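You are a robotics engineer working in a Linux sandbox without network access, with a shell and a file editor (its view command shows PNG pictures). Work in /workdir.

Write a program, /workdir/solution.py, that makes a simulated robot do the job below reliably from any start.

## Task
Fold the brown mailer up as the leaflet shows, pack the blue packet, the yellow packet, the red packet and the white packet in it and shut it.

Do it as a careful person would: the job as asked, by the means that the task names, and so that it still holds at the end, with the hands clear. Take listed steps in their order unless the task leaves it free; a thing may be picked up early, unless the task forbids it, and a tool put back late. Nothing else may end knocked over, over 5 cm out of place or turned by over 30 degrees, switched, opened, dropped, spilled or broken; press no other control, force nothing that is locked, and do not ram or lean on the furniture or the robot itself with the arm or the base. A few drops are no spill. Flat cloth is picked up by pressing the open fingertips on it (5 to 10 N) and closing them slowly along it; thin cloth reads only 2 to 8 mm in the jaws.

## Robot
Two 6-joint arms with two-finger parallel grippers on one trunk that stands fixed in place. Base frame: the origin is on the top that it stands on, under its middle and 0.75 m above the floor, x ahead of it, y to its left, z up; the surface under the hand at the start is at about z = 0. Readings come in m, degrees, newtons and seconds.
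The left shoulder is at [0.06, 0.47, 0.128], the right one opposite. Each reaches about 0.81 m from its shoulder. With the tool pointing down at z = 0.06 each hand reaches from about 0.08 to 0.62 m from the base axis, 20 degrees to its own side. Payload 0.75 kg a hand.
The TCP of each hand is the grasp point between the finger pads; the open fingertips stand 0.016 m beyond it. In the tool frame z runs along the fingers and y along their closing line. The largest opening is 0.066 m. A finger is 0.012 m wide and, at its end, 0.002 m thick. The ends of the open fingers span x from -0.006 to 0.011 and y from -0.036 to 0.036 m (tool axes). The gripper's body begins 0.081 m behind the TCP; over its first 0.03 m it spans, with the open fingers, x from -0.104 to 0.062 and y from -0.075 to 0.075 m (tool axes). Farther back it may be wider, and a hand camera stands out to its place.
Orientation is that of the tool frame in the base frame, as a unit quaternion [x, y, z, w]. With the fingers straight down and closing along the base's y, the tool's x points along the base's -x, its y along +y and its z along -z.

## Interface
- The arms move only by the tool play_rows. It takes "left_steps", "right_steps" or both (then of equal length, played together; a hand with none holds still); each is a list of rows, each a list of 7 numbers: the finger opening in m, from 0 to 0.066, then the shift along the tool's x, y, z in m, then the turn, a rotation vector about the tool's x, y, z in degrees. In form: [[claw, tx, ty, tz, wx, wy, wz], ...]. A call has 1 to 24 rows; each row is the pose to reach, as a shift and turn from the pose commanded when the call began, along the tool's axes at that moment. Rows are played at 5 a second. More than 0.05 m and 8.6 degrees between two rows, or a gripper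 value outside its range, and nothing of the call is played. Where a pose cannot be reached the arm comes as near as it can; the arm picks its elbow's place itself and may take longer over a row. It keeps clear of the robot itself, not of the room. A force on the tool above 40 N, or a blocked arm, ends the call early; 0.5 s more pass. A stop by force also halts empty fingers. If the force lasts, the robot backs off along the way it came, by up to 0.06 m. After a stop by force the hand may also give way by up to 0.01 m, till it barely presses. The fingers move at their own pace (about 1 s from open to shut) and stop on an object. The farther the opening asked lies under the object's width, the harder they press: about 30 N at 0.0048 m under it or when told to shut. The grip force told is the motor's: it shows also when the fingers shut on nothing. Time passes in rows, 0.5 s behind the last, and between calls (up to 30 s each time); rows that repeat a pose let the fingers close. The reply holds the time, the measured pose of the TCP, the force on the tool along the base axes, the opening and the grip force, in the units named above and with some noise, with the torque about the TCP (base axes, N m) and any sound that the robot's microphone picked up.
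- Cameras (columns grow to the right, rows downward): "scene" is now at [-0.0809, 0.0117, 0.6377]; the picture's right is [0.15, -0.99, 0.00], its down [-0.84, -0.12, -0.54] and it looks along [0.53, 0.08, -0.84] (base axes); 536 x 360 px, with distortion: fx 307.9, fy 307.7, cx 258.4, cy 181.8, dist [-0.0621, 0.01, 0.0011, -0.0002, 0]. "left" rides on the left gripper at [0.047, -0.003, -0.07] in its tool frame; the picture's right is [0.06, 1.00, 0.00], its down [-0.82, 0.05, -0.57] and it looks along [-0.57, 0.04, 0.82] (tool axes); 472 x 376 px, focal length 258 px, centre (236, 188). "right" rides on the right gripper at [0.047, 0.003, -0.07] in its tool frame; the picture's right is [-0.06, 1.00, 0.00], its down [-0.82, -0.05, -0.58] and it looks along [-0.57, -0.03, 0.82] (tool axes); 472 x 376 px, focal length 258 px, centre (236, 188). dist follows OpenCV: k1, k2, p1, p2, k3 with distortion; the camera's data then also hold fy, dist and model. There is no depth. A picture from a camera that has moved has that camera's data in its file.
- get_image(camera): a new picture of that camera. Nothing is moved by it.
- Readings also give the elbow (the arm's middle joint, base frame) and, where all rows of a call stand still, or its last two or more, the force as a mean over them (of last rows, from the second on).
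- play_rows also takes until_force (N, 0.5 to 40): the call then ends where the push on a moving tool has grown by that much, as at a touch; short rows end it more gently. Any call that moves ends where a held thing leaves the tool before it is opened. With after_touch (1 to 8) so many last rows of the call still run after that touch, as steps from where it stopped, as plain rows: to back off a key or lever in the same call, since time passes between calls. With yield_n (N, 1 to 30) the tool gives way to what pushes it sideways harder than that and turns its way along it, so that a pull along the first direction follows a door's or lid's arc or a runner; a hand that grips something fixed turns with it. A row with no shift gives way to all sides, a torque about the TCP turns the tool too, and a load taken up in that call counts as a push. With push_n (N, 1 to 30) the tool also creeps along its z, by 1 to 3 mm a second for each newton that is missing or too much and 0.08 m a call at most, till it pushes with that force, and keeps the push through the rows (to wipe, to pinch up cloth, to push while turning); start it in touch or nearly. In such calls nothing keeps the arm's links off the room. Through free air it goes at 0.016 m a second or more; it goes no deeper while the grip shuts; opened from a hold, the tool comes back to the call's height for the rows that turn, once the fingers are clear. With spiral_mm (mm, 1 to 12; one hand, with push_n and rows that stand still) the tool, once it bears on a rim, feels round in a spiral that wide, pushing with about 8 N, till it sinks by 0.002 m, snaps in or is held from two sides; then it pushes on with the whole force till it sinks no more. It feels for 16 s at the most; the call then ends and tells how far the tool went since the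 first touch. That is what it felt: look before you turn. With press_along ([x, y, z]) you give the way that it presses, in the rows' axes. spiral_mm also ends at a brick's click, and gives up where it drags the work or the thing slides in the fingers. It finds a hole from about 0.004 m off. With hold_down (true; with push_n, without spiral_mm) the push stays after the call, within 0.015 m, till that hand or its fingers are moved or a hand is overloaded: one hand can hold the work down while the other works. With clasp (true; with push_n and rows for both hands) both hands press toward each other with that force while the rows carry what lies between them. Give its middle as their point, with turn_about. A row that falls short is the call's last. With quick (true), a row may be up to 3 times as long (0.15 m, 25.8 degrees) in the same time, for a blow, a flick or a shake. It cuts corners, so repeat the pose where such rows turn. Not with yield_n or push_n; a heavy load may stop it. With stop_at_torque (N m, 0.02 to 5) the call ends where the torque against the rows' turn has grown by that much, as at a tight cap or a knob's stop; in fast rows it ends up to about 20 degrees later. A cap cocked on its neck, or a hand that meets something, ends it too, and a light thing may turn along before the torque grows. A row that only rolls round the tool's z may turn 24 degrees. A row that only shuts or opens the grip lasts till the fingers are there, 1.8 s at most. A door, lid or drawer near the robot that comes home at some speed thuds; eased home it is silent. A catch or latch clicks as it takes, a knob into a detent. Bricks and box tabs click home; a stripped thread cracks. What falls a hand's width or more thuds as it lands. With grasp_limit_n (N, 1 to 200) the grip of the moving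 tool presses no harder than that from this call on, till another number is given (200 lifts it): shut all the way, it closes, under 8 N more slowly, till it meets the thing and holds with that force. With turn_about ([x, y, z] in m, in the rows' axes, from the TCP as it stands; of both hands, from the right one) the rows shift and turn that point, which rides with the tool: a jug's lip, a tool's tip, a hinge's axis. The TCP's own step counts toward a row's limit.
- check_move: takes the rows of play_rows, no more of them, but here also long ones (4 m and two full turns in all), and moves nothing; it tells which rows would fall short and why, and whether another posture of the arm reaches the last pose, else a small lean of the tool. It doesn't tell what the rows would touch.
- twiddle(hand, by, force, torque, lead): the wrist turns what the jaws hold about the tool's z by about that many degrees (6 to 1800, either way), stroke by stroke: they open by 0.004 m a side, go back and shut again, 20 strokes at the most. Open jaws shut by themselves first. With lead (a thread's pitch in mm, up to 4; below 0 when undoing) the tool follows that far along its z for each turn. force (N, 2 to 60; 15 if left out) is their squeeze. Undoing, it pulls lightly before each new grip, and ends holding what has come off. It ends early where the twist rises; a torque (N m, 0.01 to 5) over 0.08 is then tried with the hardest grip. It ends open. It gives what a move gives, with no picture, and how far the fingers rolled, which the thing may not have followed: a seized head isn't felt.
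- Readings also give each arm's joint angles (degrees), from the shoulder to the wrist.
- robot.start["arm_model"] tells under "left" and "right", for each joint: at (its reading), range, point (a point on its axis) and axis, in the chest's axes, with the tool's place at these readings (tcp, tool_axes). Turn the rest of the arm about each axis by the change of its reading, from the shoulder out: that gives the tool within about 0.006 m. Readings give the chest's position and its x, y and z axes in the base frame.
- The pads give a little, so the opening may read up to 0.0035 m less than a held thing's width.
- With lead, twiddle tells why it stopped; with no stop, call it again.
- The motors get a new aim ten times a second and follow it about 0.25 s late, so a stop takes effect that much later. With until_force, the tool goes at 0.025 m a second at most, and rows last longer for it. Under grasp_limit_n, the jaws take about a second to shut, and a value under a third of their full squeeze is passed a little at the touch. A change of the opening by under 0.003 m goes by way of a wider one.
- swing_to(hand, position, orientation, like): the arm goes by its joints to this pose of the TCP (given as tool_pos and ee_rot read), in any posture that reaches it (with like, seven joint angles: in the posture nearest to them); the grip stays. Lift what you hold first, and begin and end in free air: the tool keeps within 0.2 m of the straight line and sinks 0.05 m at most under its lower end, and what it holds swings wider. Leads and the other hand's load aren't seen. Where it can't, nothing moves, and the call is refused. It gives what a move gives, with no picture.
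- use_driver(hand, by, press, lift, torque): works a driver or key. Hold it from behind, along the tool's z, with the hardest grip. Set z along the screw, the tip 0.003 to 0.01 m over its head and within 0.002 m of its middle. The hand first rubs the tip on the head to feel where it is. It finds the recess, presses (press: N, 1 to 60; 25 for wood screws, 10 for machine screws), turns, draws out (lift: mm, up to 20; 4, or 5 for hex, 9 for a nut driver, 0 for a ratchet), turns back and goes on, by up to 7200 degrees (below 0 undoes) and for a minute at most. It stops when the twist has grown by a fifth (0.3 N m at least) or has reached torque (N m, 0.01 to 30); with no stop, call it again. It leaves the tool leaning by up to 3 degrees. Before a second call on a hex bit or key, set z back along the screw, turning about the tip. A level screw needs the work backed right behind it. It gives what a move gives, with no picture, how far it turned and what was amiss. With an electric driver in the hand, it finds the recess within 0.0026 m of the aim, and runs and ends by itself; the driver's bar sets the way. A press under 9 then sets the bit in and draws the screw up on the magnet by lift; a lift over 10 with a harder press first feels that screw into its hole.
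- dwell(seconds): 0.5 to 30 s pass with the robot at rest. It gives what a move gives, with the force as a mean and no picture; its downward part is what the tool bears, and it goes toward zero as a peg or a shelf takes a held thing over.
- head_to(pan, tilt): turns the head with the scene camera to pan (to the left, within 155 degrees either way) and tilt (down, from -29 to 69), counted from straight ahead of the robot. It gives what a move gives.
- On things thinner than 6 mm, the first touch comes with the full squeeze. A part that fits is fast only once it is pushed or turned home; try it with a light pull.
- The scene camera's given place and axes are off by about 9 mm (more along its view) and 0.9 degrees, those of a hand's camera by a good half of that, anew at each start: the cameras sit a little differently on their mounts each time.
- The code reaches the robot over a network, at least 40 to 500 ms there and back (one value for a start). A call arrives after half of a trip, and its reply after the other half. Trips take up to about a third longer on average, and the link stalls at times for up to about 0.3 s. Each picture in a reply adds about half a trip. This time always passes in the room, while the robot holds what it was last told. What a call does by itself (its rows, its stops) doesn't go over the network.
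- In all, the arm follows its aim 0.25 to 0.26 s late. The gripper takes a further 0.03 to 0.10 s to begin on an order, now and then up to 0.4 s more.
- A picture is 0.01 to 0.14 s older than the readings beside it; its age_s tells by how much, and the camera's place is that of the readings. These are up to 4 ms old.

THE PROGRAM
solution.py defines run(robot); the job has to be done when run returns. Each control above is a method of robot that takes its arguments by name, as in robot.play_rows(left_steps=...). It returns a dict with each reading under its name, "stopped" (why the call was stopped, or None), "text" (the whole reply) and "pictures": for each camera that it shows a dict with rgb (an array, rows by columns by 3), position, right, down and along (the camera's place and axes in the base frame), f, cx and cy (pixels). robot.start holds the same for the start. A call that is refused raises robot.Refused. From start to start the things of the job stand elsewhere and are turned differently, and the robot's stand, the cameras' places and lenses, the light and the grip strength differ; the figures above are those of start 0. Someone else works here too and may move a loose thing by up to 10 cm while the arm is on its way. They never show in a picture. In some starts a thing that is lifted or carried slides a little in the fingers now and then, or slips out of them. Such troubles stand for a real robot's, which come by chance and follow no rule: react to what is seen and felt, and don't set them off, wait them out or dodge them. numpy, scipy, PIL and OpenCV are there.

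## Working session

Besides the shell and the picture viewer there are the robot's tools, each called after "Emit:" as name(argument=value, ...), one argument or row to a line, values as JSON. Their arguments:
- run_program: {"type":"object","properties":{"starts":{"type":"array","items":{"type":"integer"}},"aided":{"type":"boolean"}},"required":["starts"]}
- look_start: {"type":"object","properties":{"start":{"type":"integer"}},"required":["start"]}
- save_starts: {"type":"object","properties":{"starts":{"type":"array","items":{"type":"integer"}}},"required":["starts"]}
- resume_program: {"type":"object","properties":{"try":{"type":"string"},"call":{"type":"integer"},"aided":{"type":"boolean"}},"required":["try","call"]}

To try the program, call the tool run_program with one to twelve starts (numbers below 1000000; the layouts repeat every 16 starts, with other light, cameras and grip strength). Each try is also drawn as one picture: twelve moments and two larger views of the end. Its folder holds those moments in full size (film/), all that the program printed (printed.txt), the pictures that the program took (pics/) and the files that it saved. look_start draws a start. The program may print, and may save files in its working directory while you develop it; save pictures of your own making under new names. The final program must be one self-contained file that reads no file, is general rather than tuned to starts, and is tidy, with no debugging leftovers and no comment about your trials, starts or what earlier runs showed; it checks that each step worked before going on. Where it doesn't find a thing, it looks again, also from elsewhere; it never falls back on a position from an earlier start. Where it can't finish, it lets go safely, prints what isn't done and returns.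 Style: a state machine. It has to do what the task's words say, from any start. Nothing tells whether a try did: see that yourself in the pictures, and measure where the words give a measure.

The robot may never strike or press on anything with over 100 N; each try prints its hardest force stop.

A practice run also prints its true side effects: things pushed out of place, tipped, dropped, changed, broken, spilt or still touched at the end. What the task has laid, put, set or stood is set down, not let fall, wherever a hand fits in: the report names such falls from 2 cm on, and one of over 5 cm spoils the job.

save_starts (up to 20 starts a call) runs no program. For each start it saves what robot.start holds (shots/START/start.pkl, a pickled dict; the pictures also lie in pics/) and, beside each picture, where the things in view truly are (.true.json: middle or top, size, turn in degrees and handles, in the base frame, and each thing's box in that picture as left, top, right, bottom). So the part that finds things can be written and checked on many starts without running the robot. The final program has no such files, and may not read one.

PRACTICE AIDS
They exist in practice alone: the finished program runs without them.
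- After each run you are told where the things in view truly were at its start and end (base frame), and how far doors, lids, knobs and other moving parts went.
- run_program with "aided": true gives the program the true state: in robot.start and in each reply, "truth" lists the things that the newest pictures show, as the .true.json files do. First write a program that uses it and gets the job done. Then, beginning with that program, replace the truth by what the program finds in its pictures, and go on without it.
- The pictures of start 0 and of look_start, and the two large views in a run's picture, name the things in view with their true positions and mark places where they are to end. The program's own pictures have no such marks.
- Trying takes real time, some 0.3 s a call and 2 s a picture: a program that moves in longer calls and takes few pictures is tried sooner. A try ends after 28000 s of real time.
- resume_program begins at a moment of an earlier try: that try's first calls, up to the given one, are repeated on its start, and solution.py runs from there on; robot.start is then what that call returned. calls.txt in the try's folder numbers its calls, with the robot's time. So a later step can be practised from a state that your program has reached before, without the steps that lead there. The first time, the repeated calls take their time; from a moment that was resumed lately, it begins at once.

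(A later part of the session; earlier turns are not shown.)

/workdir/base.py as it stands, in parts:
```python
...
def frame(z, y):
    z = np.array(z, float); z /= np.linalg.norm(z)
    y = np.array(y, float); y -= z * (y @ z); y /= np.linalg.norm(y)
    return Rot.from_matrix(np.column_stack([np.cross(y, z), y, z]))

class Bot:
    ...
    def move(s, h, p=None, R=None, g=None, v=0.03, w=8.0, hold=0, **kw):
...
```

Emit:
run_program(
  starts=[0],
  aided=true,
)

```text
start 0: the program ran to its end; ended at 24 s after 20 calls; force stops 0; side effects: none; picture: runs/002_start0/film.png
truly, at the start (base frame, m): brown mailer middle [0.141, 0.218, 0.002], turned -96.0 degrees; blue packet middle [0.536, 0.188, 0.008], turned -158.0 degrees; brown mailer inside top [0.145, 0.217, 0.003], turned -96.0 degrees; yellow packet middle [0.277, -0.032, 0.008], turned -87.0 degrees; red packet middle [0.482, 0.345, 0.008], turned 49.0 degrees; white packet middle [0.112, -0.126, 0.008], turned -33.0 degrees; leaflet middle [0.494, -0.56, 0.133], turned -90.0 degrees; large grey hook middle [0.301, -0.376, 0.005], turned -10.0 degrees; brown mailer left back ear middle [0.251, 0.342, 0.002], turned to 0.0 degrees (shut 90.0, open 0.0); brown mailer left lid wing middle [0.348, 0.319, 0.002], turned to 0.0 degrees (shut 90.0, open 0.0); brown mailer left wall top middle [0.158, 0.392, 0.002], turned to 0.0 degrees (shut 90.0, open 0.0); brown mailer left outer wall middle [0.155, 0.357, 0.002], turned to 0.0 degrees (shut 90.0, open 0.0); brown mailer left inner wall middle [0.162, 0.426, 0.002], turned to 0.0 degrees (shut 90.0, open 0.0); white neck cover middle [0.275, -0.26, 0.007], turned -78.0 degrees; brown mailer back wall middle [0.239, 0.208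, 0.002], turned to -0.0 degrees (shut 90.0, open 0.0); brown mailer lid middle [0.335, 0.199, 0.002], turned to -0.0 degrees (shut 90.0, open 0.0)
truly, at the end (base frame, m): brown mailer middle [0.141, 0.218, 0.002], turned -96.0 degrees; blue packet middle [0.536, 0.188, 0.008], turned -158.0 degrees; brown mailer inside top [0.145, 0.217, 0.003], turned -96.0 degrees; yellow packet middle [0.277, -0.032, 0.008], turned -87.0 degrees; red packet middle [0.482, 0.345, 0.008], turned 49.0 degrees; white packet middle [0.112, -0.126, 0.008], turned -33.0 degrees; brown mailer left back ear middle [0.251, 0.342, 0.002], turned to 0.0 degrees (shut 90.0, open 0.0); brown mailer left lid wing middle [0.348, 0.319, 0.002], turned to 0.0 degrees (shut 90.0, open 0.0); white neck cover middle [0.275, -0.26, 0.007], turned -78.0 degrees; brown mailer left wall top middle [0.158, 0.392, 0.002], turned to 0.0 degrees (shut 90.0, open 0.0); brown mailer left outer wall middle [0.155, 0.357, 0.002], turned to 0.0 degrees (shut 90.0, open 0.0); brown mailer left inner wall middle [0.162, 0.426, 0.002], turned to 0.0 degrees (shut 90.0, open 0.0); wide steel spring middle [0.2, -0.235, 0.01], turned -70.0 degrees; leaflet middle [0.493, -0.117, 0.133], turned -88.0 degrees; brown mailer back wall middle [0.239, 0.208, 0.002], turned to -0.0 degrees (shut 90.0, open 0.0); large grey hook middle [0.301, -0.376, 0.005], turned -10.0 degrees
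truly, parts that move: brown mailer left back ear turns from 90 (shut) to 0 (open) degrees: 0 at the start, 0 to 0 on the way, 0 at the end; brown mailer left lid wing turns from 90 (shut) to 0 (open) degrees: 0 at the start, 0 to 0 on the way, 0 at the end; brown mailer left wall top turns from 90 (shut) to 0 (open) degrees: 0 at the start, 0 to 0 on the way, 0 at the end; brown mailer left outer wall turns from 90 (shut) to 0 (open) degrees: 0 at the start, 0 to 0 on the way, 0 at the end; brown mailer left inner wall turns from 90 (shut) to 0 (open) degrees: 0 at the start, 0 to 0 on the way, 0 at the end; brown mailer back wall turns from 90 (shut) to 0 (open) degrees: -0 at the start, -0 to -0 on the way, -0 at the end; brown mailer lid turns from 90 (shut) to 0 (open) degrees: -0 at the start, -0 to -0 on the way, -0 at the end; brown mailer tuck flap turns from 90 (shut) to 0 (open) degrees: -0 at the start, -0 to -0 on the way, -0 at the end
p_force: 0.1
left_joint angles: [23.4, -19.2, 0.0, 101.0, 0.2, 99.0, 23.3]
left_elbow: [0.021, 0.487, 0.431]
right_tool_pos: [0.421, -0.2402, 0.166]
right_ee_rot: [0.74, 0.0, 0.672, 0.0]
right_force: [1.4, 1.9, 5.6]
right_mean force: [1.71, 1.22, 4.86]
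right_wrist_torque: [0.04, 0.29, 0.03]
right_grip_width: 0.0659
right_grip_force: 0.0
right_joint angles: [54.8, 6.6, 0.0, 134.7, -115.5, 64.3, -34.6]
right_elbow: [0.114, -0.3941, 0.4192]
right joints allow a turn about the tool's z of: [210.0, -140.0]
chest position: [-0.0002, -0.0001, 0.1281]
chest axes: [[1.0, 0.0, 0.0], [0.0, 1.0, 0.0], [0.0, 0.0, 1.0]]
head pan, tilt: [-10.0, 40.0]
dict_keys([])
[0.42, -0.12, 0.17] time_s: 17.6
left_tool_pos: [0.2908, 0.3695, 0.2739]
left_ee_rot: [0.0, 1.0, 0.002, -0.007]
left_force: [-1.0, 0.3, 0.4]
left_mean force: [-0.81, -0.09, 0.74]
left_wrist_torque: [0.08, -0.01, 0.02]
left_grip_width: 0.0659
left_grip_force: 0.1
left_joint angles: [23.4, -19.2, 0.0, 101.0, 0.2, 99.0, 23.3]
left_elbow: [0.021, 0.487, 0.431]
right_tool_pos: [0.4206, -0.1227, 0.1618]
right_ee_rot: [0.742, 0.005, 0.671, 0.002]
right_force: [-3.8, -9.7, 1.5]
right_mean force: [-2.97, -8.75, 2.41]
right_wrist_torque: [0.0, 0.09, 0.25]
right_grip_width: 0.0659
right_grip_force: 0.0
right_joint angles: [65.0, 21.1, 0.0, 112.0, -103.5, 67.8, -46.2]
right_elbow: [0.1291, -0.322, 0.3872]
right joints allow a turn about the tool's z of: [220.0, -120.0]
chest position: [-0.0002, -0.0001, 0.1281]
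chest axes: [[1.0, 0.0, 0.0], [0.0, 1.0, 0.0], [0.0, 0.0, 1.0]]
head pan, tilt: [-10.0, 40.0]
dict_keys([])
[0.42, 0.0, 0.17] time_s: 19.4
left_tool_pos: [0.2908, 0.3695, 0.2739]
left_ee_rot: [0.0, 1.0, 0.002, -0.007]
left_force: [-0.5, -0.2, -0.2]
left_mean force: [-0.62, -0.19, 0.36]
left_wrist_torque: [0.09, 0.06, 0.0]
left_grip_width: 0.0659
left_grip_force: 0.1
left_joint angles: [23.4, -19.2, 0.0, 101.0, 0.2, 99.0, 23.3]
left_elbow: [0.021, 0.487, 0.431]
right_tool_pos: [0.4195, -0.0008, 0.1586]
right_ee_rot: [0.741, 0.006, 0.671, 0.004]
right_force: [-4.7, -14.4, 2.4]
right_mean force: [-3.41, -11.6, 2.28]
right_wrist_torque: [0.0, 0.03, 0.26]
right_grip_width: 0.0659
right_grip_force: 0.1
right_joint angles: [71.0, 38.6, 0.0, 80.7, -94.5, 70.6, -61.7]
right_elbow: [0.1361, -0.2489, 0.3252]
right joints allow a turn about the tool's z of: [230.0, -110.0]
chest position: [-0.0002, -0.0001, 0.1281]
chest axes: [[1.0, 0.0, 0.0], [0.0, 1.0, 0.0], [0.0, 0.0, 1.0]]
head pan, tilt: [-10.0, 40.0]
dict_keys([])
taken
```

```bash
cd /workdir; ls -R runs | head -80; head -c 3000 runs/002_start0/printed.txt; cat runs/002_start0/calls.txt | cut -c1-200; cat > mont.py <<'EOF'
import sys, numpy as np
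from PIL import Image, ImageDraw
# mont.py out cols scale files...
out, cols, sc = sys.argv[1], int(sys.argv[2]), float(sys.argv[3])
ims = [Image.open(f).convert('RGB') for f in sys.argv[4:]]
ims = [i.resize((int(i.width*sc), int(i.height*sc)), Image.LANCZOS) for i in ims]
W = max(i.width for i in ims); H = max(i.height for i in ims)
o = Image.new('RGB', (W*cols, H*((len(ims)+cols-1)//cols)))
for k, i in enumerate(ims):
    ImageDraw.Draw(i).text((2, 2), '/'.join(sys.argv[4+k].split('/')[1:]), fill=(255, 255, 0))
    o.paste(i, (k % cols*W, k//cols*H))
o.save(out)
EOF
python3 mont.py v/m.png 3 1.2 runs/002_start0/pics/*right.png
```

```text
runs:
002_start0

runs/002_start0:
calls.txt
film
film.png
out.pkl
pics
printed.txt
solution.py

runs/002_start0/film:
00_0s.png
01_6s.png
02_6s.png
03_12s.png
04_12s.png
05_18s.png
06_18s.png
07_24s.png
08_24s.png
09_24s.png
10_24s.png
11_24s.png

runs/002_start0/pics:
000_left.json
000_left.png
000_right.json
000_right.png
000_scene.json
000_scene.png
006_right.json
006_right.png
008_right.json
008_right.png
011_right.json
011_right.png
013_right.json
013_right.png
015_right.json
015_right.png
018_right.json
018_right.png
020_right.json
020_right.png
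024_scene.json
024_scene.png
['Refused', 'start']
time_s: 1.3
left_tool_pos: [0.2908, 0.3694, 0.2739]
left_ee_rot: [0.001, 1.0, 0.002, -0.006]
left_force: [0.3, -1.1, -2.4]
left_wrist_torque: [0.02, -0.29, 0.03]
left_grip_width: 0.0659
left_grip_force: 0.0
left_joint angles: [23.4, -19.2, 0.0, 101.1, 0.1, 99.0, 23.3]
left_elbow: [0.021, 0.487, 0.431]
right_tool_pos: [0.3955, -0.4687, 0.2033]
right_ee_rot: [-0.002, 1.0, 0.002, -0.007]
right_force: [0.7, 0.9, 1.1]
right_wrist_torque: [-0.1, 0.24, 0.01]
right_grip_width: 0.0659
right_grip_force: 0.0
right_joint angles: [0.1, -3.8, 0.0, 99.2, 0.2, 85.4, -0.2]
right_elbow: [0.0999, -0.4701, 0.431]
chest position: [-0.0002, -0.0001, 0.1281]
chest axes: [[1.0, 0.0, 0.0], [0.0, 1.0, 0.0], [0.0, 0.0, 1.0]]
head pan, tilt: [-9.9, 40.0]
dict_keys(['stopped', 'text', 'time_s', 'left_tool_pos', 'left_ee_rot', 'left_force', 'left_wrist_torque', 'left_grip_width', 'left_grip_force', 'left_joint angles', 'left_elbow', 'right_tool_pos', 'right_ee_rot', 'right_force', 'right_wrist_torque', 'right_grip_width', 'right_grip_force', 'right_joint angles', 'right_elbow', 'chest position', 'chest axes', 'head pan, tilt', 'truth', 'pictures']) dict_keys([])
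time_s: 5.8
left_tool_pos: [0.2907, 0.3695, 0.274]
left_ee_rot: [0.001, 1.0, 0.002, -0.007]
left_force: [0.2, 0.1, -1.1]
left_wrist_torque: [0.02, -0.21, 0.04]
left_grip_width: 0.0659
left_grip_force: 0.0
left_joint angles: [23.4, -19.2, 0.0, 101.0, 0.1, 99.0, 23.3]
left_elbow: [0.021, 0.487, 0.431]
right_tool_pos: [0.3011, -0.2488, 0.2944]
right_ee_rot: [0.741, 0.001, 0.671, 0.004]
right_force: [1.0, 8.7, 0.6]
right_wrist_torque: [0.01, 0.04, -0.25]
right_grip_width: 0.0659
right_grip_force: 0.0
right_joint angles: [79.2, -20.7, 0.0, 133.4, -88.7, 78.2, -68.4]
right_elbow: [0.0508, -0.5203, 0.43]
chest position: [-0.0002, -0.0001, 0.1281]
chest axes: [[1.0, 0.0, 0.0], [0.0, 1.0, 0.0], [0.0, 0.0, 1.0]]
head pan, tilt: [-10.0, 40.0]
[0.36, -0.12, 0.25] time_s: 7.9
left_tool_pos: [0.2907, 0.3695, 0.274]
left_ee_rot: [0.001, 1.0, 0.002, -0.007]
left_force: [0.3, -1.3, -0.7]
left_mean force: [-0.19, -0.41, -1.23]
left_wrist_torque: [0.01, -0.22, 0.01]
left_grip_width: 0.0659
left_grip_force: 0.1
left_joint angles: [23.4, -19.2, 0.0, 101.0, 0.1, 99.0, 23.3]
left_elbow: [0.021, 0.487, 0.431]
right_tool_pos: [0.3586, -0.1216, 0.2424]
right_ee_rot: [0.742, 0.005, 0.671, 0.005]
right_force: [-3.5, -9.5, -0.9]
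right_mean force: [-3.84, -8.55, -0.23]
right_wrist_torque: [0.01, 0.01, -0.32]
right_grip_width: 0.0659
right_grip_force: 0.1
right_joint angles: [74.0, 8.8, 0.0, 111.9, -93.2, 73.4, -60.6]
right_elbow: [0.0892, -0.3688, 0.4151]
right joints allow a turn about the tool's z of: [230.0, -110.0]
chest position: [-0.0002, -0.0001, 0.1281]
chest axes: [[1.0, 0.0, 0.0], [0.0, 1.0, 0.0], [0.0, 0.0, 1.0]]
head pan, tilt: [-10.0, 40.0]
dict_keys([])
[0.47, 0.0, 0.245] time_s: 10.2
left_tool_pos: [0.2907, 0.3695, 0.274]
left_ee_rot: [0.001, 1.0, 0.002, -0.007]
left_force: [-1.1, -0.3, 1.0]
left_mean force: [-01 1.3 s head_to
2 3.2 s play_rows
3 5.8 s swing_to
4 7.9 s play_rows
5 8.0 s get_image
6 10.2 s play_rows
7 10.2 s get_image
8 12.0 s play_rows
9 12.1 s get_image
10 13.9 s play_rows
11 13.9 s get_image
12 15.7 s play_rows
13 15.8 s get_image
14 17.6 s play_rows
15 17.6 s get_image
16 19.4 s play_rows
17 19.5 s get_image
18 22.3 s play_rows
19 23.9 s head_to
20 24.0 s get_image
```

View /workdir/runs/002_start0/film.png

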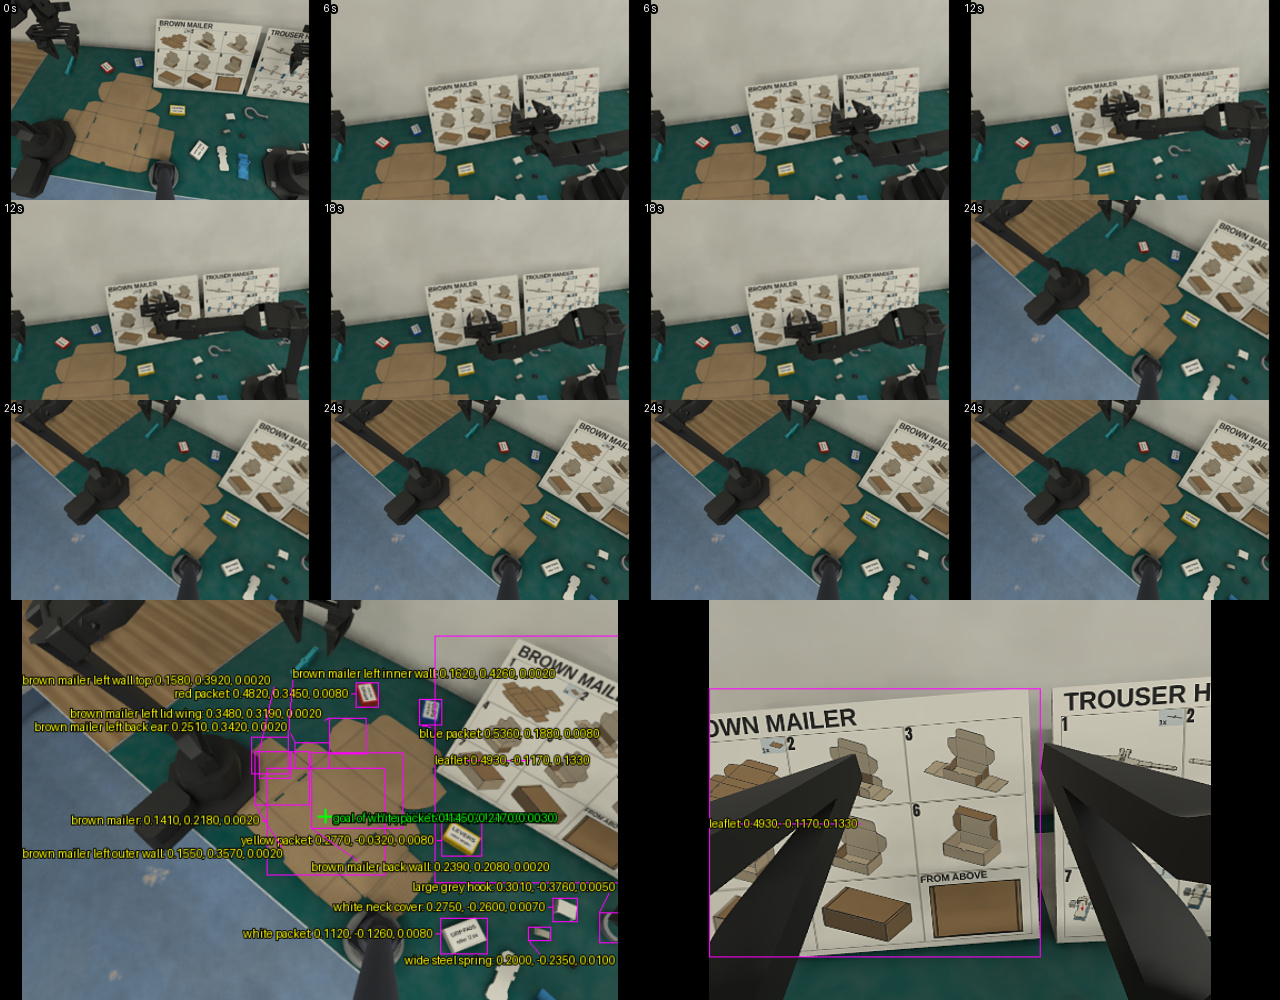

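View /workdir/v/m.png

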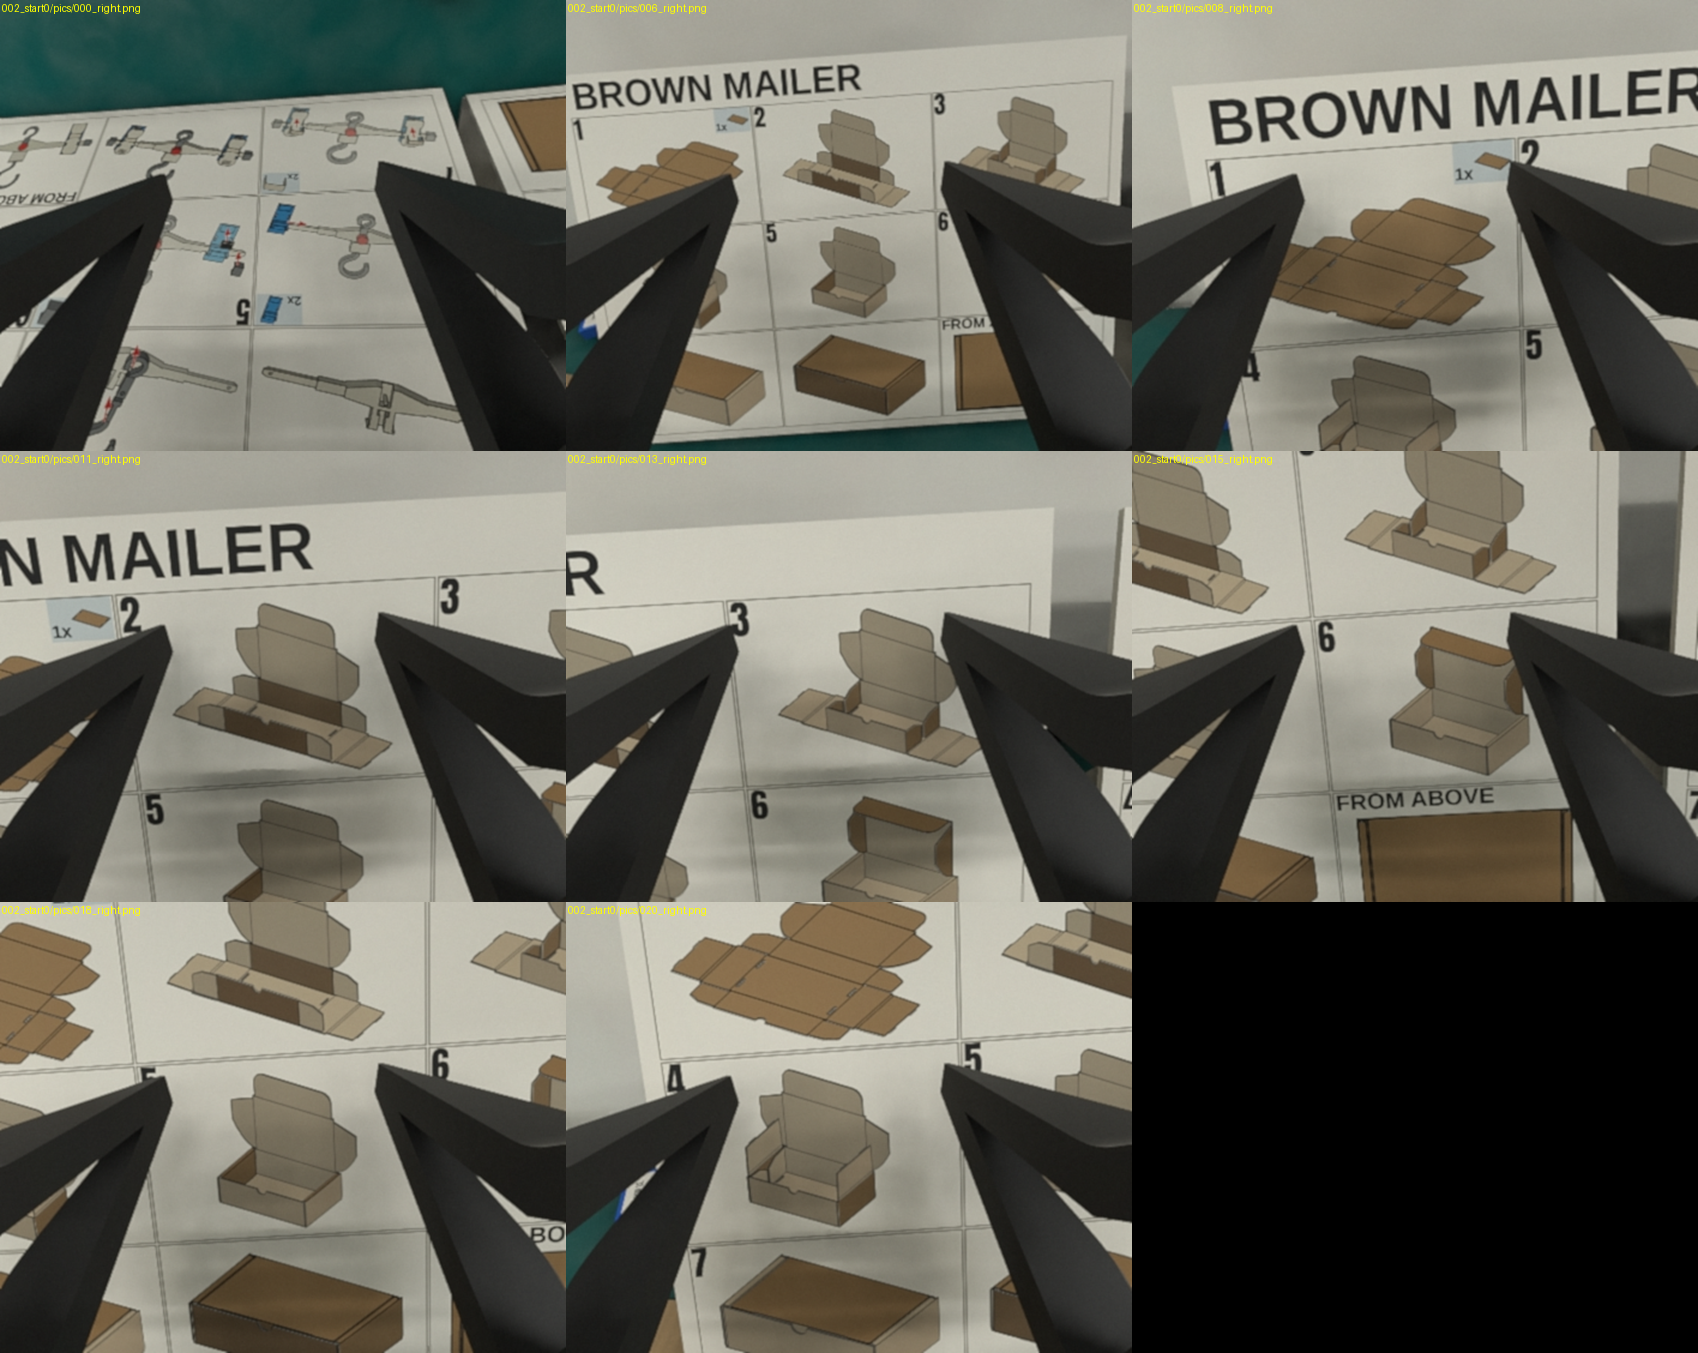

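```bash
cd /workdir; cat > geo.py <<'EOF'
import json,pickle,numpy as np, collections, cv2
from PIL import Image
D=collections.defaultdict(list)
acc=[]
for i in range(16):
    T={}
    for c in ['scene','left','right']:
        for t in json.load(open(f'shots/{i}/pics/000_{c}.true.json'))['things']: T[t['name']]=t
    m=T['brown mailer']; c=np.array(m['centre']); a=np.radians(m['yaw'])
    if 'brown mailer lid' in T:
        d=np.array(T['brown mailer lid']['centre'])-c; a=np.arctan2(d[1],d[0])-np.pi/2
    R=np.array([[np.cos(a),-np.sin(a),0],[np.sin(a),np.cos(a),0],[0,0,1]])
    for n,t in T.items():
        if n.startswith('brown mailer '):
            for k in ['centre','pivot','handles','top']:
                if k in t: D[n,k].append(R.T@(np.ravel(t[k])[:3]-c))
            if 'axis' in t: D[n,'axis'].append(R.T@t['axis']/1000)
    p=pickle.load(open(f'shots/{i}/start.pkl','rb'))['pictures']['scene']
    u,v=np.meshgrid(np.arange(-300,300,1.)/1000,np.arange(380,-180,-1.)/1000)
    P=np.stack([u,v,u*0+.001],-1)@R.T+c-p['position']
    x=P@p['right']/(P@p['along']); y=P@p['down']/(P@p['along'])
    k1,k2,p1,p2,k3=p['dist']; r2=x*x+y*y; f=1+k1*r2+k2*r2*r2
    X=(x*f+2*p1*x*y+p2*(r2+2*x*x))*p['f']+p['cx']; Y=(y*f+p1*(r2+2*y*y)+2*p2*x*y)*p['fy']+p['cy']
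    acc.append(cv2.remap(p['rgb'],X.astype('f'),Y.astype('f'),cv2.INTER_CUBIC))
    print(i,p['model'],p['dist'],p['rgb'].shape)
for k in sorted(D): print(k,len(D[k]),np.round(np.mean(D[k],0)*1000,1))
Image.fromarray(np.vstack([np.hstack(acc[i*4:i*4+4]) for i in range(4)])).resize((1600,1493)).save('v/m.png')
EOF
python3 geo.py
```

```text
0 radial [-0.0621  0.01    0.0011 -0.0002  0.    ] (360, 536, 3)
1 radial [-0.0621  0.01    0.0011 -0.0002  0.    ] (360, 536, 3)
2 radial [-0.0621  0.01    0.0011 -0.0002  0.    ] (360, 536, 3)
3 radial [-0.0621  0.01    0.0011 -0.0002  0.    ] (360, 536, 3)
4 radial [-0.0621  0.01    0.0011 -0.0002  0.    ] (360, 536, 3)
5 radial [-0.0621  0.01    0.0011 -0.0002  0.    ] (360, 536, 3)
6 radial [-0.0621  0.01    0.0011 -0.0002  0.    ] (360, 536, 3)
7 radial [-0.0621  0.01    0.0011 -0.0002  0.    ] (360, 536, 3)
8 radial [-0.0621  0.01    0.0011 -0.0002  0.    ] (360, 536, 3)
9 radial [-0.0621  0.01    0.0011 -0.0002  0.    ] (360, 536, 3)
10 radial [-0.0621  0.01    0.0011 -0.0002  0.    ] (360, 536, 3)
11 radial [-0.0621  0.01    0.0011 -0.0002  0.    ] (360, 536, 3)
12 radial [-0.0621  0.01    0.0011 -0.0002  0.    ] (360, 536, 3)
13 radial [-0.0621  0.01    0.0011 -0.0002  0.    ] (360, 536, 3)
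14 radial [-0.0621  0.01    0.0011 -0.0002  0.    ] (360, 536, 3)
15 radial [-0.0621  0.01    0.0011 -0.0002  0.    ] (360, 536, 3)
('brown mailer back wall', 'axis') 7 [1. 0. 0.]
('brown mailer back wall', 'centre') 7 [ 0.1 98.3  0. ]
('brown mailer back wall', 'pivot') 7 [ 0.1 66.7  0. ]
('brown mailer front wall', 'axis') 1 [-1.  0.  0.]
('brown mailer front wall', 'centre') 1 [  0.1 -97.7   0. ]
('brown mailer front wall', 'pivot') 1 [ -0.1 -66.5   0. ]
('brown mailer inside', 'top') 16 [-0.  4.  1.]
('brown mailer left back ear', 'axis') 12 [0. 1. 0.]
('brown mailer left back ear', 'centre') 12 [-134.8   96.9    0. ]
('brown mailer left back ear', 'handles') 12 [-159.2   93.2    0. ]
('brown mailer left back ear', 'pivot') 12 [-104.9   99.     0. ]
('brown mailer left inner wall', 'axis') 2 [0. 1. 0.]
('brown mailer left inner wall', 'centre') 2 [-209.5    1.2    0. ]
('brown mailer left inner wall', 'handles') 2 [-232.4    0.9    0. ]
('brown mailer left inner wall', 'pivot') 2 [-178.     1.2    0. ]
('brown mailer left lid wing', 'axis') 15 [-0.  1.  0.]
('brown mailer left lid wing', 'centre') 15 [-120.5  196.3    0. ]
('brown mailer left lid wing', 'handles') 15 [-142.9  210.7    0. ]
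('brown mailer left lid wing', 'pivot') 15 [-96.9 192.9   0. ]
('brown mailer left outer wall', 'axis') 4 [0. 1. 0.]
('brown mailer left outer wall', 'centre') 4 [-140.1    0.7    0. ]
('brown mailer left outer wall', 'pivot') 4 [-108.3    0.6    0. ]
('brown mailer left wall top', 'axis') 2 [0. 1. 0.]
('brown mailer left wall top', 'centre') 2 [-174.9    1.     0. ]
('brown mailer left wall top', 'pivot') 2 [-171.1    0.9    0. ]
('brown mailer lid', 'axis') 12 [1. 0. 0.]
('brown mailer lid', 'centre') 12 [  0.  194.6   0. ]
('brown mailer lid', 'pivot') 12 [-1.000e-01  1.294e+02  0.000e+00]
('brown mailer right back ear', 'axis') 5 [ 0. -1.  0.]
('brown mailer right back ear', 'centre') 5 [134.6  97.    0. ]
('brown mailer right back ear', 'handles') 5 [159.3  92.9   0. ]
('brown mailer right back ear', 'pivot') 5 [104.7  99.3   0. ]
('brown mailer right front ear', 'axis') 2 [-0. -1.  0.]
('brown mailer right front ear', 'centre') 2 [134.7 -96.7   0. ]
('brown mailer right front ear', 'handles') 2 [158.7 -92.7   0. ]
('brown mailer right front ear', 'pivot') 2 [104.5 -98.8   0. ]
('brown mailer right inner wall', 'axis') 4 [ 0. -1.  0.]
('brown mailer right inner wall', 'centre') 4 [2.088e+02 1.000e-01 0.000e+00]
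('brown mailer right inner wall', 'handles') 4 [232.2   0.4   0. ]
('brown mailer right inner wall', 'pivot') 4 [177.7   0.3   0. ]
('brown mailer right lid wing', 'axis') 7 [ 0. -1.  0.]
('brown mailer right lid wing', 'centre') 7 [120.4 196.2   0. ]
('brown mailer right lid wing', 'handles') 7 [142.9 210.5   0. ]
('brown mailer right lid wing', 'pivot') 7 [ 96.7 193.    0. ]
('brown mailer right outer wall', 'axis') 4 [-0. -1.  0.]
('brown mailer right outer wall', 'centre') 4 [139.8   0.2   0. ]
('brown mailer right outer wall', 'pivot') 4 [108.1   0.2   0. ]
('brown mailer right wall top', 'axis') 5 [-0. -1.  0.]
('brown mailer right wall top', 'centre') 5 [174.5   0.4   0. ]
('brown mailer right wall top', 'pivot') 5 [171.    0.3   0. ]
('brown mailer tuck flap', 'axis') 11 [1. 0. 0.]
('brown mailer tuck flap', 'centre') 11 [-1.000e-01  2.871e+02  0.000e+00]
('brown mailer tuck flap', 'handles') 11 [ -0.  307.2   0. ]
('brown mailer tuck flap', 'pivot') 11 [-1.00e-01  2.59e+02  0.00e+00]
```

View /workdir/v/m.png

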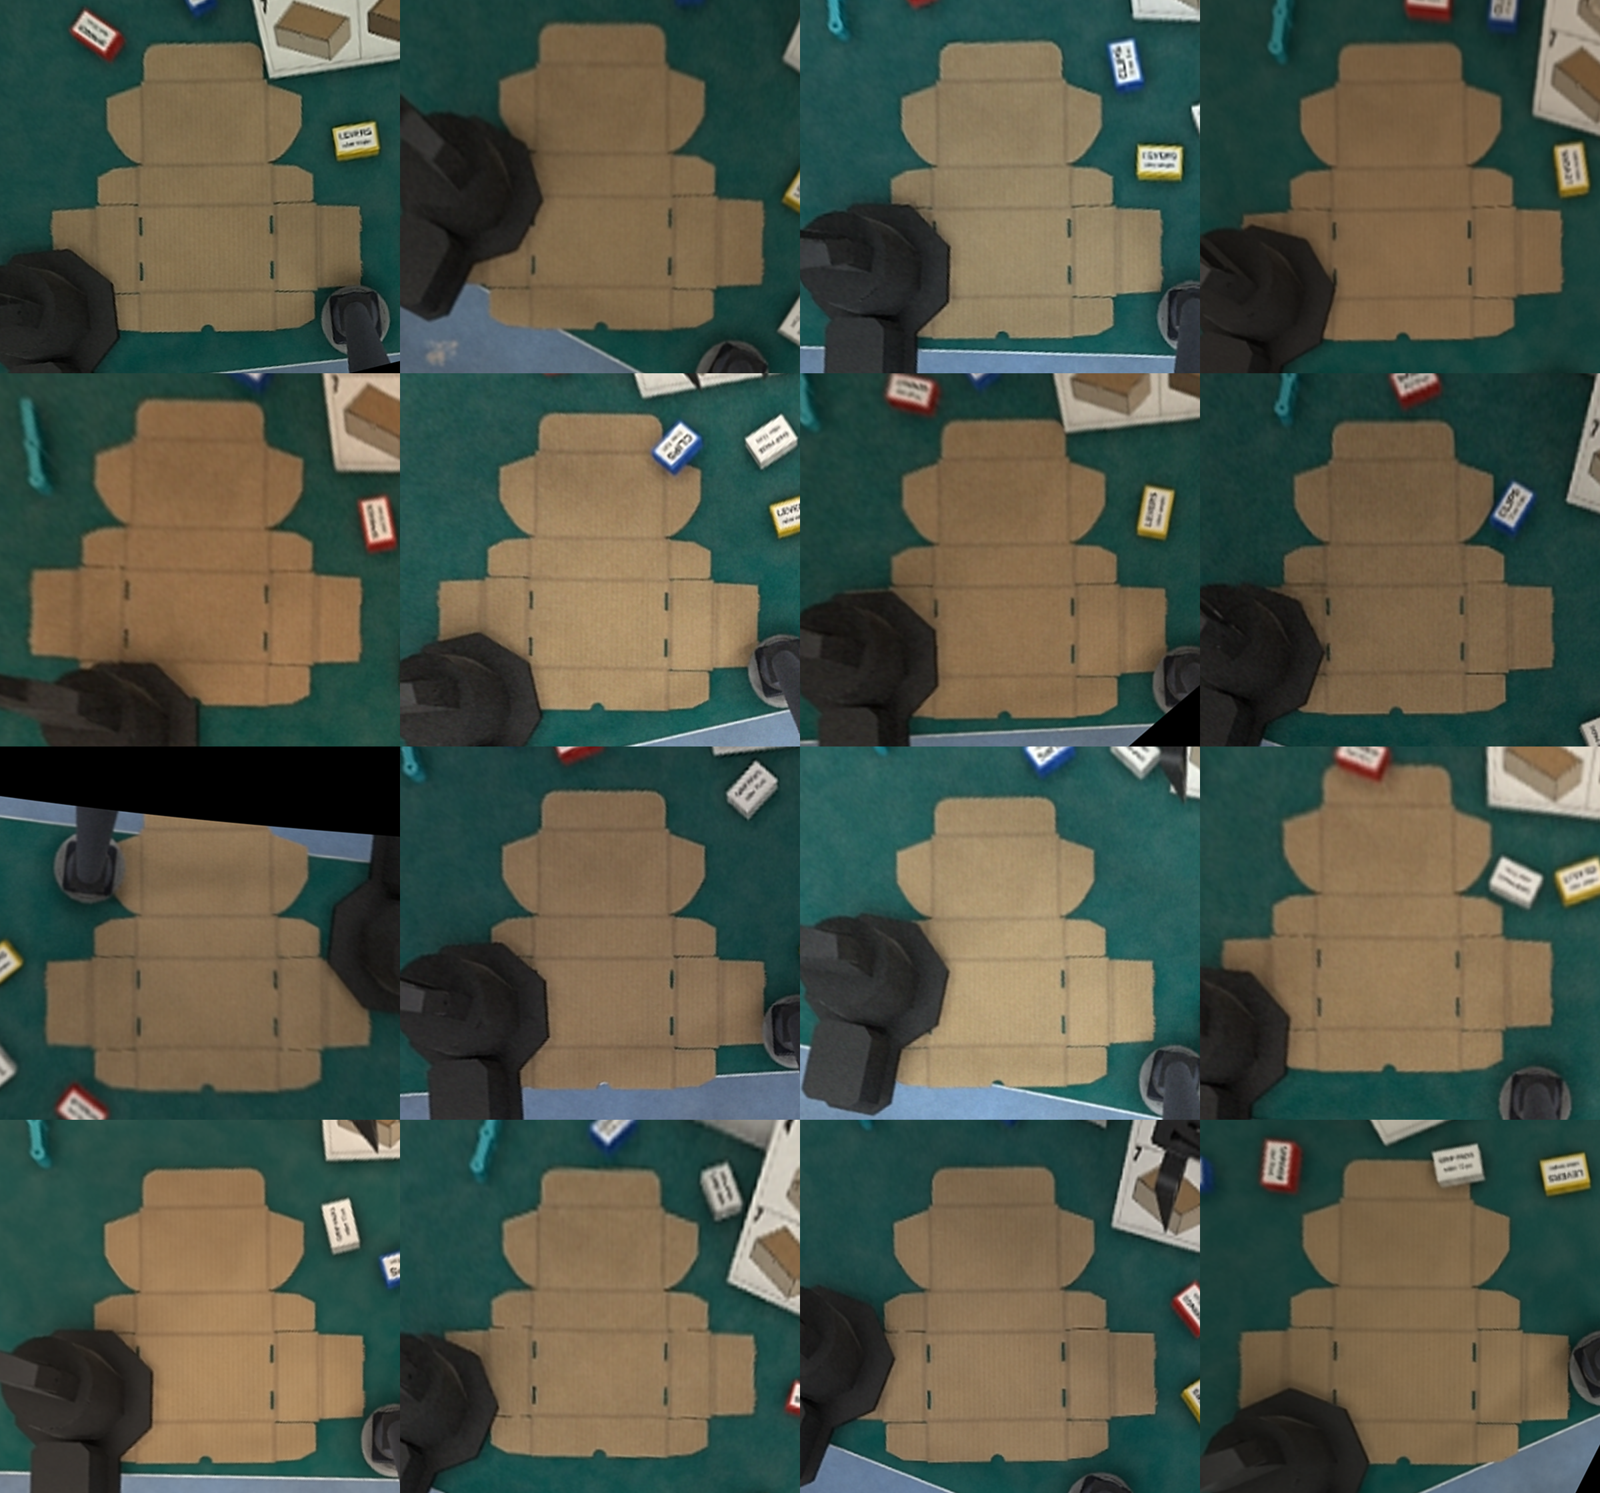

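```bash
cd /workdir; cat >> base.py <<'EOF'
    def swing(s, h, p, R):
        s.last = s.r.swing_to(hand=h, position=[float(x) for x in p], orientation=[float(x) for x in R.as_quat()])
        s.cmd[h][:2] = [np.array(p, float), R]
        return s.last
    def show(s, h, tag=''):
        r = s.last; p = np.array(r[h + '_tool_pos'])
        e = np.degrees((Rot.from_quat(r[h + '_ee_rot']) * s.cmd[h][1].inv()).as_rotvec())
        print(tag, h[0], 't', r['time_s'], 'p', np.round(p * 1000, 1), 'err', np.round((p - s.cmd[h][0]) * 1000, 1), np.round(e, 1), 'F', r.get(h + '_mean force', r[h + '_force']), 'g', r[h + '_grip_width'])
EOF
cat base.py > solution.py; cat >> solution.py <<'EOF'

def run(robot):
    b = Bot(robot)
    out = []
    def pic(c):
        out.append(robot.get_image(camera=c))
    D = lambda a: frame([0, 0, -1], [-np.sin(np.radians(a)), np.cos(np.radians(a)), 0])
    b.move('right', [0.3, -0.4, 0.3])
    b.swing('right', [0.25, -0.05, 0.2], D(0))
    b.swing('left', [0.25, 0.14, 0.26], frame([0, -1, 0.3], [-1, 0, 0]))
    for a, g in [(0, .066), (45, .066), (90, .066), (90, 0), (180, 0), (200,0)]:
        b.move('right', None, D(a), g=g, hold=4); b.show('right'); pic('left')
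    pic('scene'); pic('right')
    # close-ups of the blank with right camera looking straight down
    for p, az in [([0.13, 0.03, 0.08], 90), ([0.13, 0.12, 0.08], 90), ([0.25, 0.12, 0.08], 90), ([0.33, 0.14, 0.10], 90), ([0.2, 0.15, 0.25], 90)]:
        a = np.radians(az); t = np.radians(35)
        R = frame([np.cos(a) * np.sin(t), np.sin(a) * np.sin(t), -np.cos(t)], [np.sin(a), -np.cos(a), 0])
        try:
            b.swing('right', p, R); b.show('right'); pic('right')
        except robot.Refused as e: print(e)
    pickle.dump(out, open('out.pkl', 'wb'))
EOF
sed -i "s/    # close-ups/    b.swing('left', [0.3, 0.45, 0.3], D(0))\n    # close-ups/" solution.py
```

```text
(no output)
```

Emit:
run_program(
  starts=[0],
  aided=true,
)

```text
start 0: the program crashed; ended at 4 s after 3 calls; force stops 0; side effects: none; picture: runs/003_start0/film.png
truly, at the start (base frame, m): brown mailer middle [0.141, 0.218, 0.002], turned -96.0 degrees; blue packet middle [0.536, 0.188, 0.008], turned -158.0 degrees; brown mailer inside top [0.145, 0.217, 0.003], turned -96.0 degrees; yellow packet middle [0.277, -0.032, 0.008], turned -87.0 degrees; red packet middle [0.482, 0.345, 0.008], turned 49.0 degrees; white packet middle [0.112, -0.126, 0.008], turned -33.0 degrees; leaflet middle [0.494, -0.56, 0.133], turned -90.0 degrees; large grey hook middle [0.301, -0.376, 0.005], turned -10.0 degrees; brown mailer left back ear middle [0.251, 0.342, 0.002], turned to 0.0 degrees (shut 90.0, open 0.0); brown mailer left lid wing middle [0.348, 0.319, 0.002], turned to 0.0 degrees (shut 90.0, open 0.0); brown mailer left wall top middle [0.158, 0.392, 0.002], turned to 0.0 degrees (shut 90.0, open 0.0); brown mailer left outer wall middle [0.155, 0.357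, 0.002], turned to 0.0 degrees (shut 90.0, open 0.0); brown mailer left inner wall middle [0.162, 0.426, 0.002], turned to 0.0 degrees (shut 90.0, open 0.0); white neck cover middle [0.275, -0.26, 0.007], turned -78.0 degrees; brown mailer back wall middle [0.239, 0.208, 0.002], turned to -0.0 degrees (shut 90.0, open 0.0); brown mailer lid middle [0.335, 0.199, 0.002], turned to -0.0 degrees (shut 90.0, open 0.0)
truly, at the end (base frame, m): brown mailer middle [0.141, 0.218, 0.002], turned -96.0 degrees; blue packet middle [0.536, 0.188, 0.008], turned -158.0 degrees; brown mailer inside top [0.145, 0.217, 0.003], turned -96.0 degrees; yellow packet middle [0.277, -0.032, 0.008], turned -87.0 degrees; red packet middle [0.482, 0.345, 0.008], turned 49.0 degrees; white packet middle [0.112, -0.126, 0.008], turned -33.0 degrees; brown mailer right back ear middle [0.225, 0.074, 0.002], turned to 0.0 degrees (shut 90.0, open 0.0); brown mailer right inner wall middle [0.121, 0.009, 0.002], turned to 0.0 degrees (shut 90.0, open 0.0); brown mailer right lid wing middle [0.325, 0.079, 0.002], turned to 0.0 degrees (shut 90.0, open 0.0); brown mailer right wall top middle [0.124, 0.044, 0.002], turned to 0.0 degrees (shut 90.0, open 0.0); wide steel spring middle [0.2, -0.235, 0.01], turned -70.0 degrees; leaflet middle [0.493, -0.117, 0.133], turned -88.0 degrees; brown mailer right outer wall middle [0.128, 0.078, 0.002], turned to 0.0 degrees (shut 90.0, open 0.0); white neck cover middle [0.275, -0.26, 0.007], turned -78.0 degrees; brown mailer left back ear middle [0.251, 0.342, 0.002], turned to 0.0 degrees (shut 90.0, open 0.0); brown mailer left lid wing middle [0.348, 0.319, 0.002], turned to 0.0 degrees (shut 90.0, open 0.0)
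truly, parts that move: brown mailer left back ear turns from 90 (shut) to 0 (open) degrees: 0 at the start, 0 to 0 on the way, 0 at the end; brown mailer left lid wing turns from 90 (shut) to 0 (open) degrees: 0 at the start, 0 to 0 on the way, 0 at the end; brown mailer left wall top turns from 90 (shut) to 0 (open) degrees: 0 at the start, 0 to 0 on the way, 0 at the end; brown mailer left outer wall turns from 90 (shut) to 0 (open) degrees: 0 at the start, 0 to 0 on the way, 0 at the end; brown mailer left inner wall turns from 90 (shut) to 0 (open) degrees: 0 at the start, 0 to 0 on the way, 0 at the end; brown mailer back wall turns from 90 (shut) to 0 (open) degrees: -0 at the start, -0 to -0 on the way, -0 at the end; brown mailer lid turns from 90 (shut) to 0 (open) degrees: -0 at the start, -0 to -0 on the way, -0 at the end; brown mailer right back ear turns from 90 (shut) to 0 (open) degrees: 0 at the start, 0 to 0 on the way, 0 at the end
Traceback (most recent call last):
  File "solution.py", line 47, in run
    b.swing('left', [0.25, 0.14, 0.26], frame([0, -1, 0.3], [-1, 0, 0]))
    ~~~~~~~^^^^^^^^^^^^^^^^^^^^^^^^^^^^^^^^^^^^^^^^^^^^^^^^^^^^^^^^^^^^^
  File "solution.py", line 31, in swing
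    s.last = s.r.swing_to(hand=h, position=[float(x) for x in p], orientation=[float(x) for x in R.as_quat()])
             ~~~~~~~~~~~~^^^^^^^^^^^^^^^^^^^^^^^^^^^^^^^^^^^^^^^^^^^^^^^^^^^^^^^^^^^^^^^^^^^^^^^^^^^^^^^^^^^^^
Refused: it found no way there; nothing moved
```

```bash
cd /workdir; R=$(ls -d runs/* | tail -1); python3 mont.py v/m.png 4 1 $(ls $R/pics/*.png | tail -n +4)
```

```text
Traceback (most recent call last):
  File "/workdir/mont.py", line 7, in <module>
    W = max(i.width for i in ims); H = max(i.height for i in ims)
ValueError: max() iterable argument is empty
```

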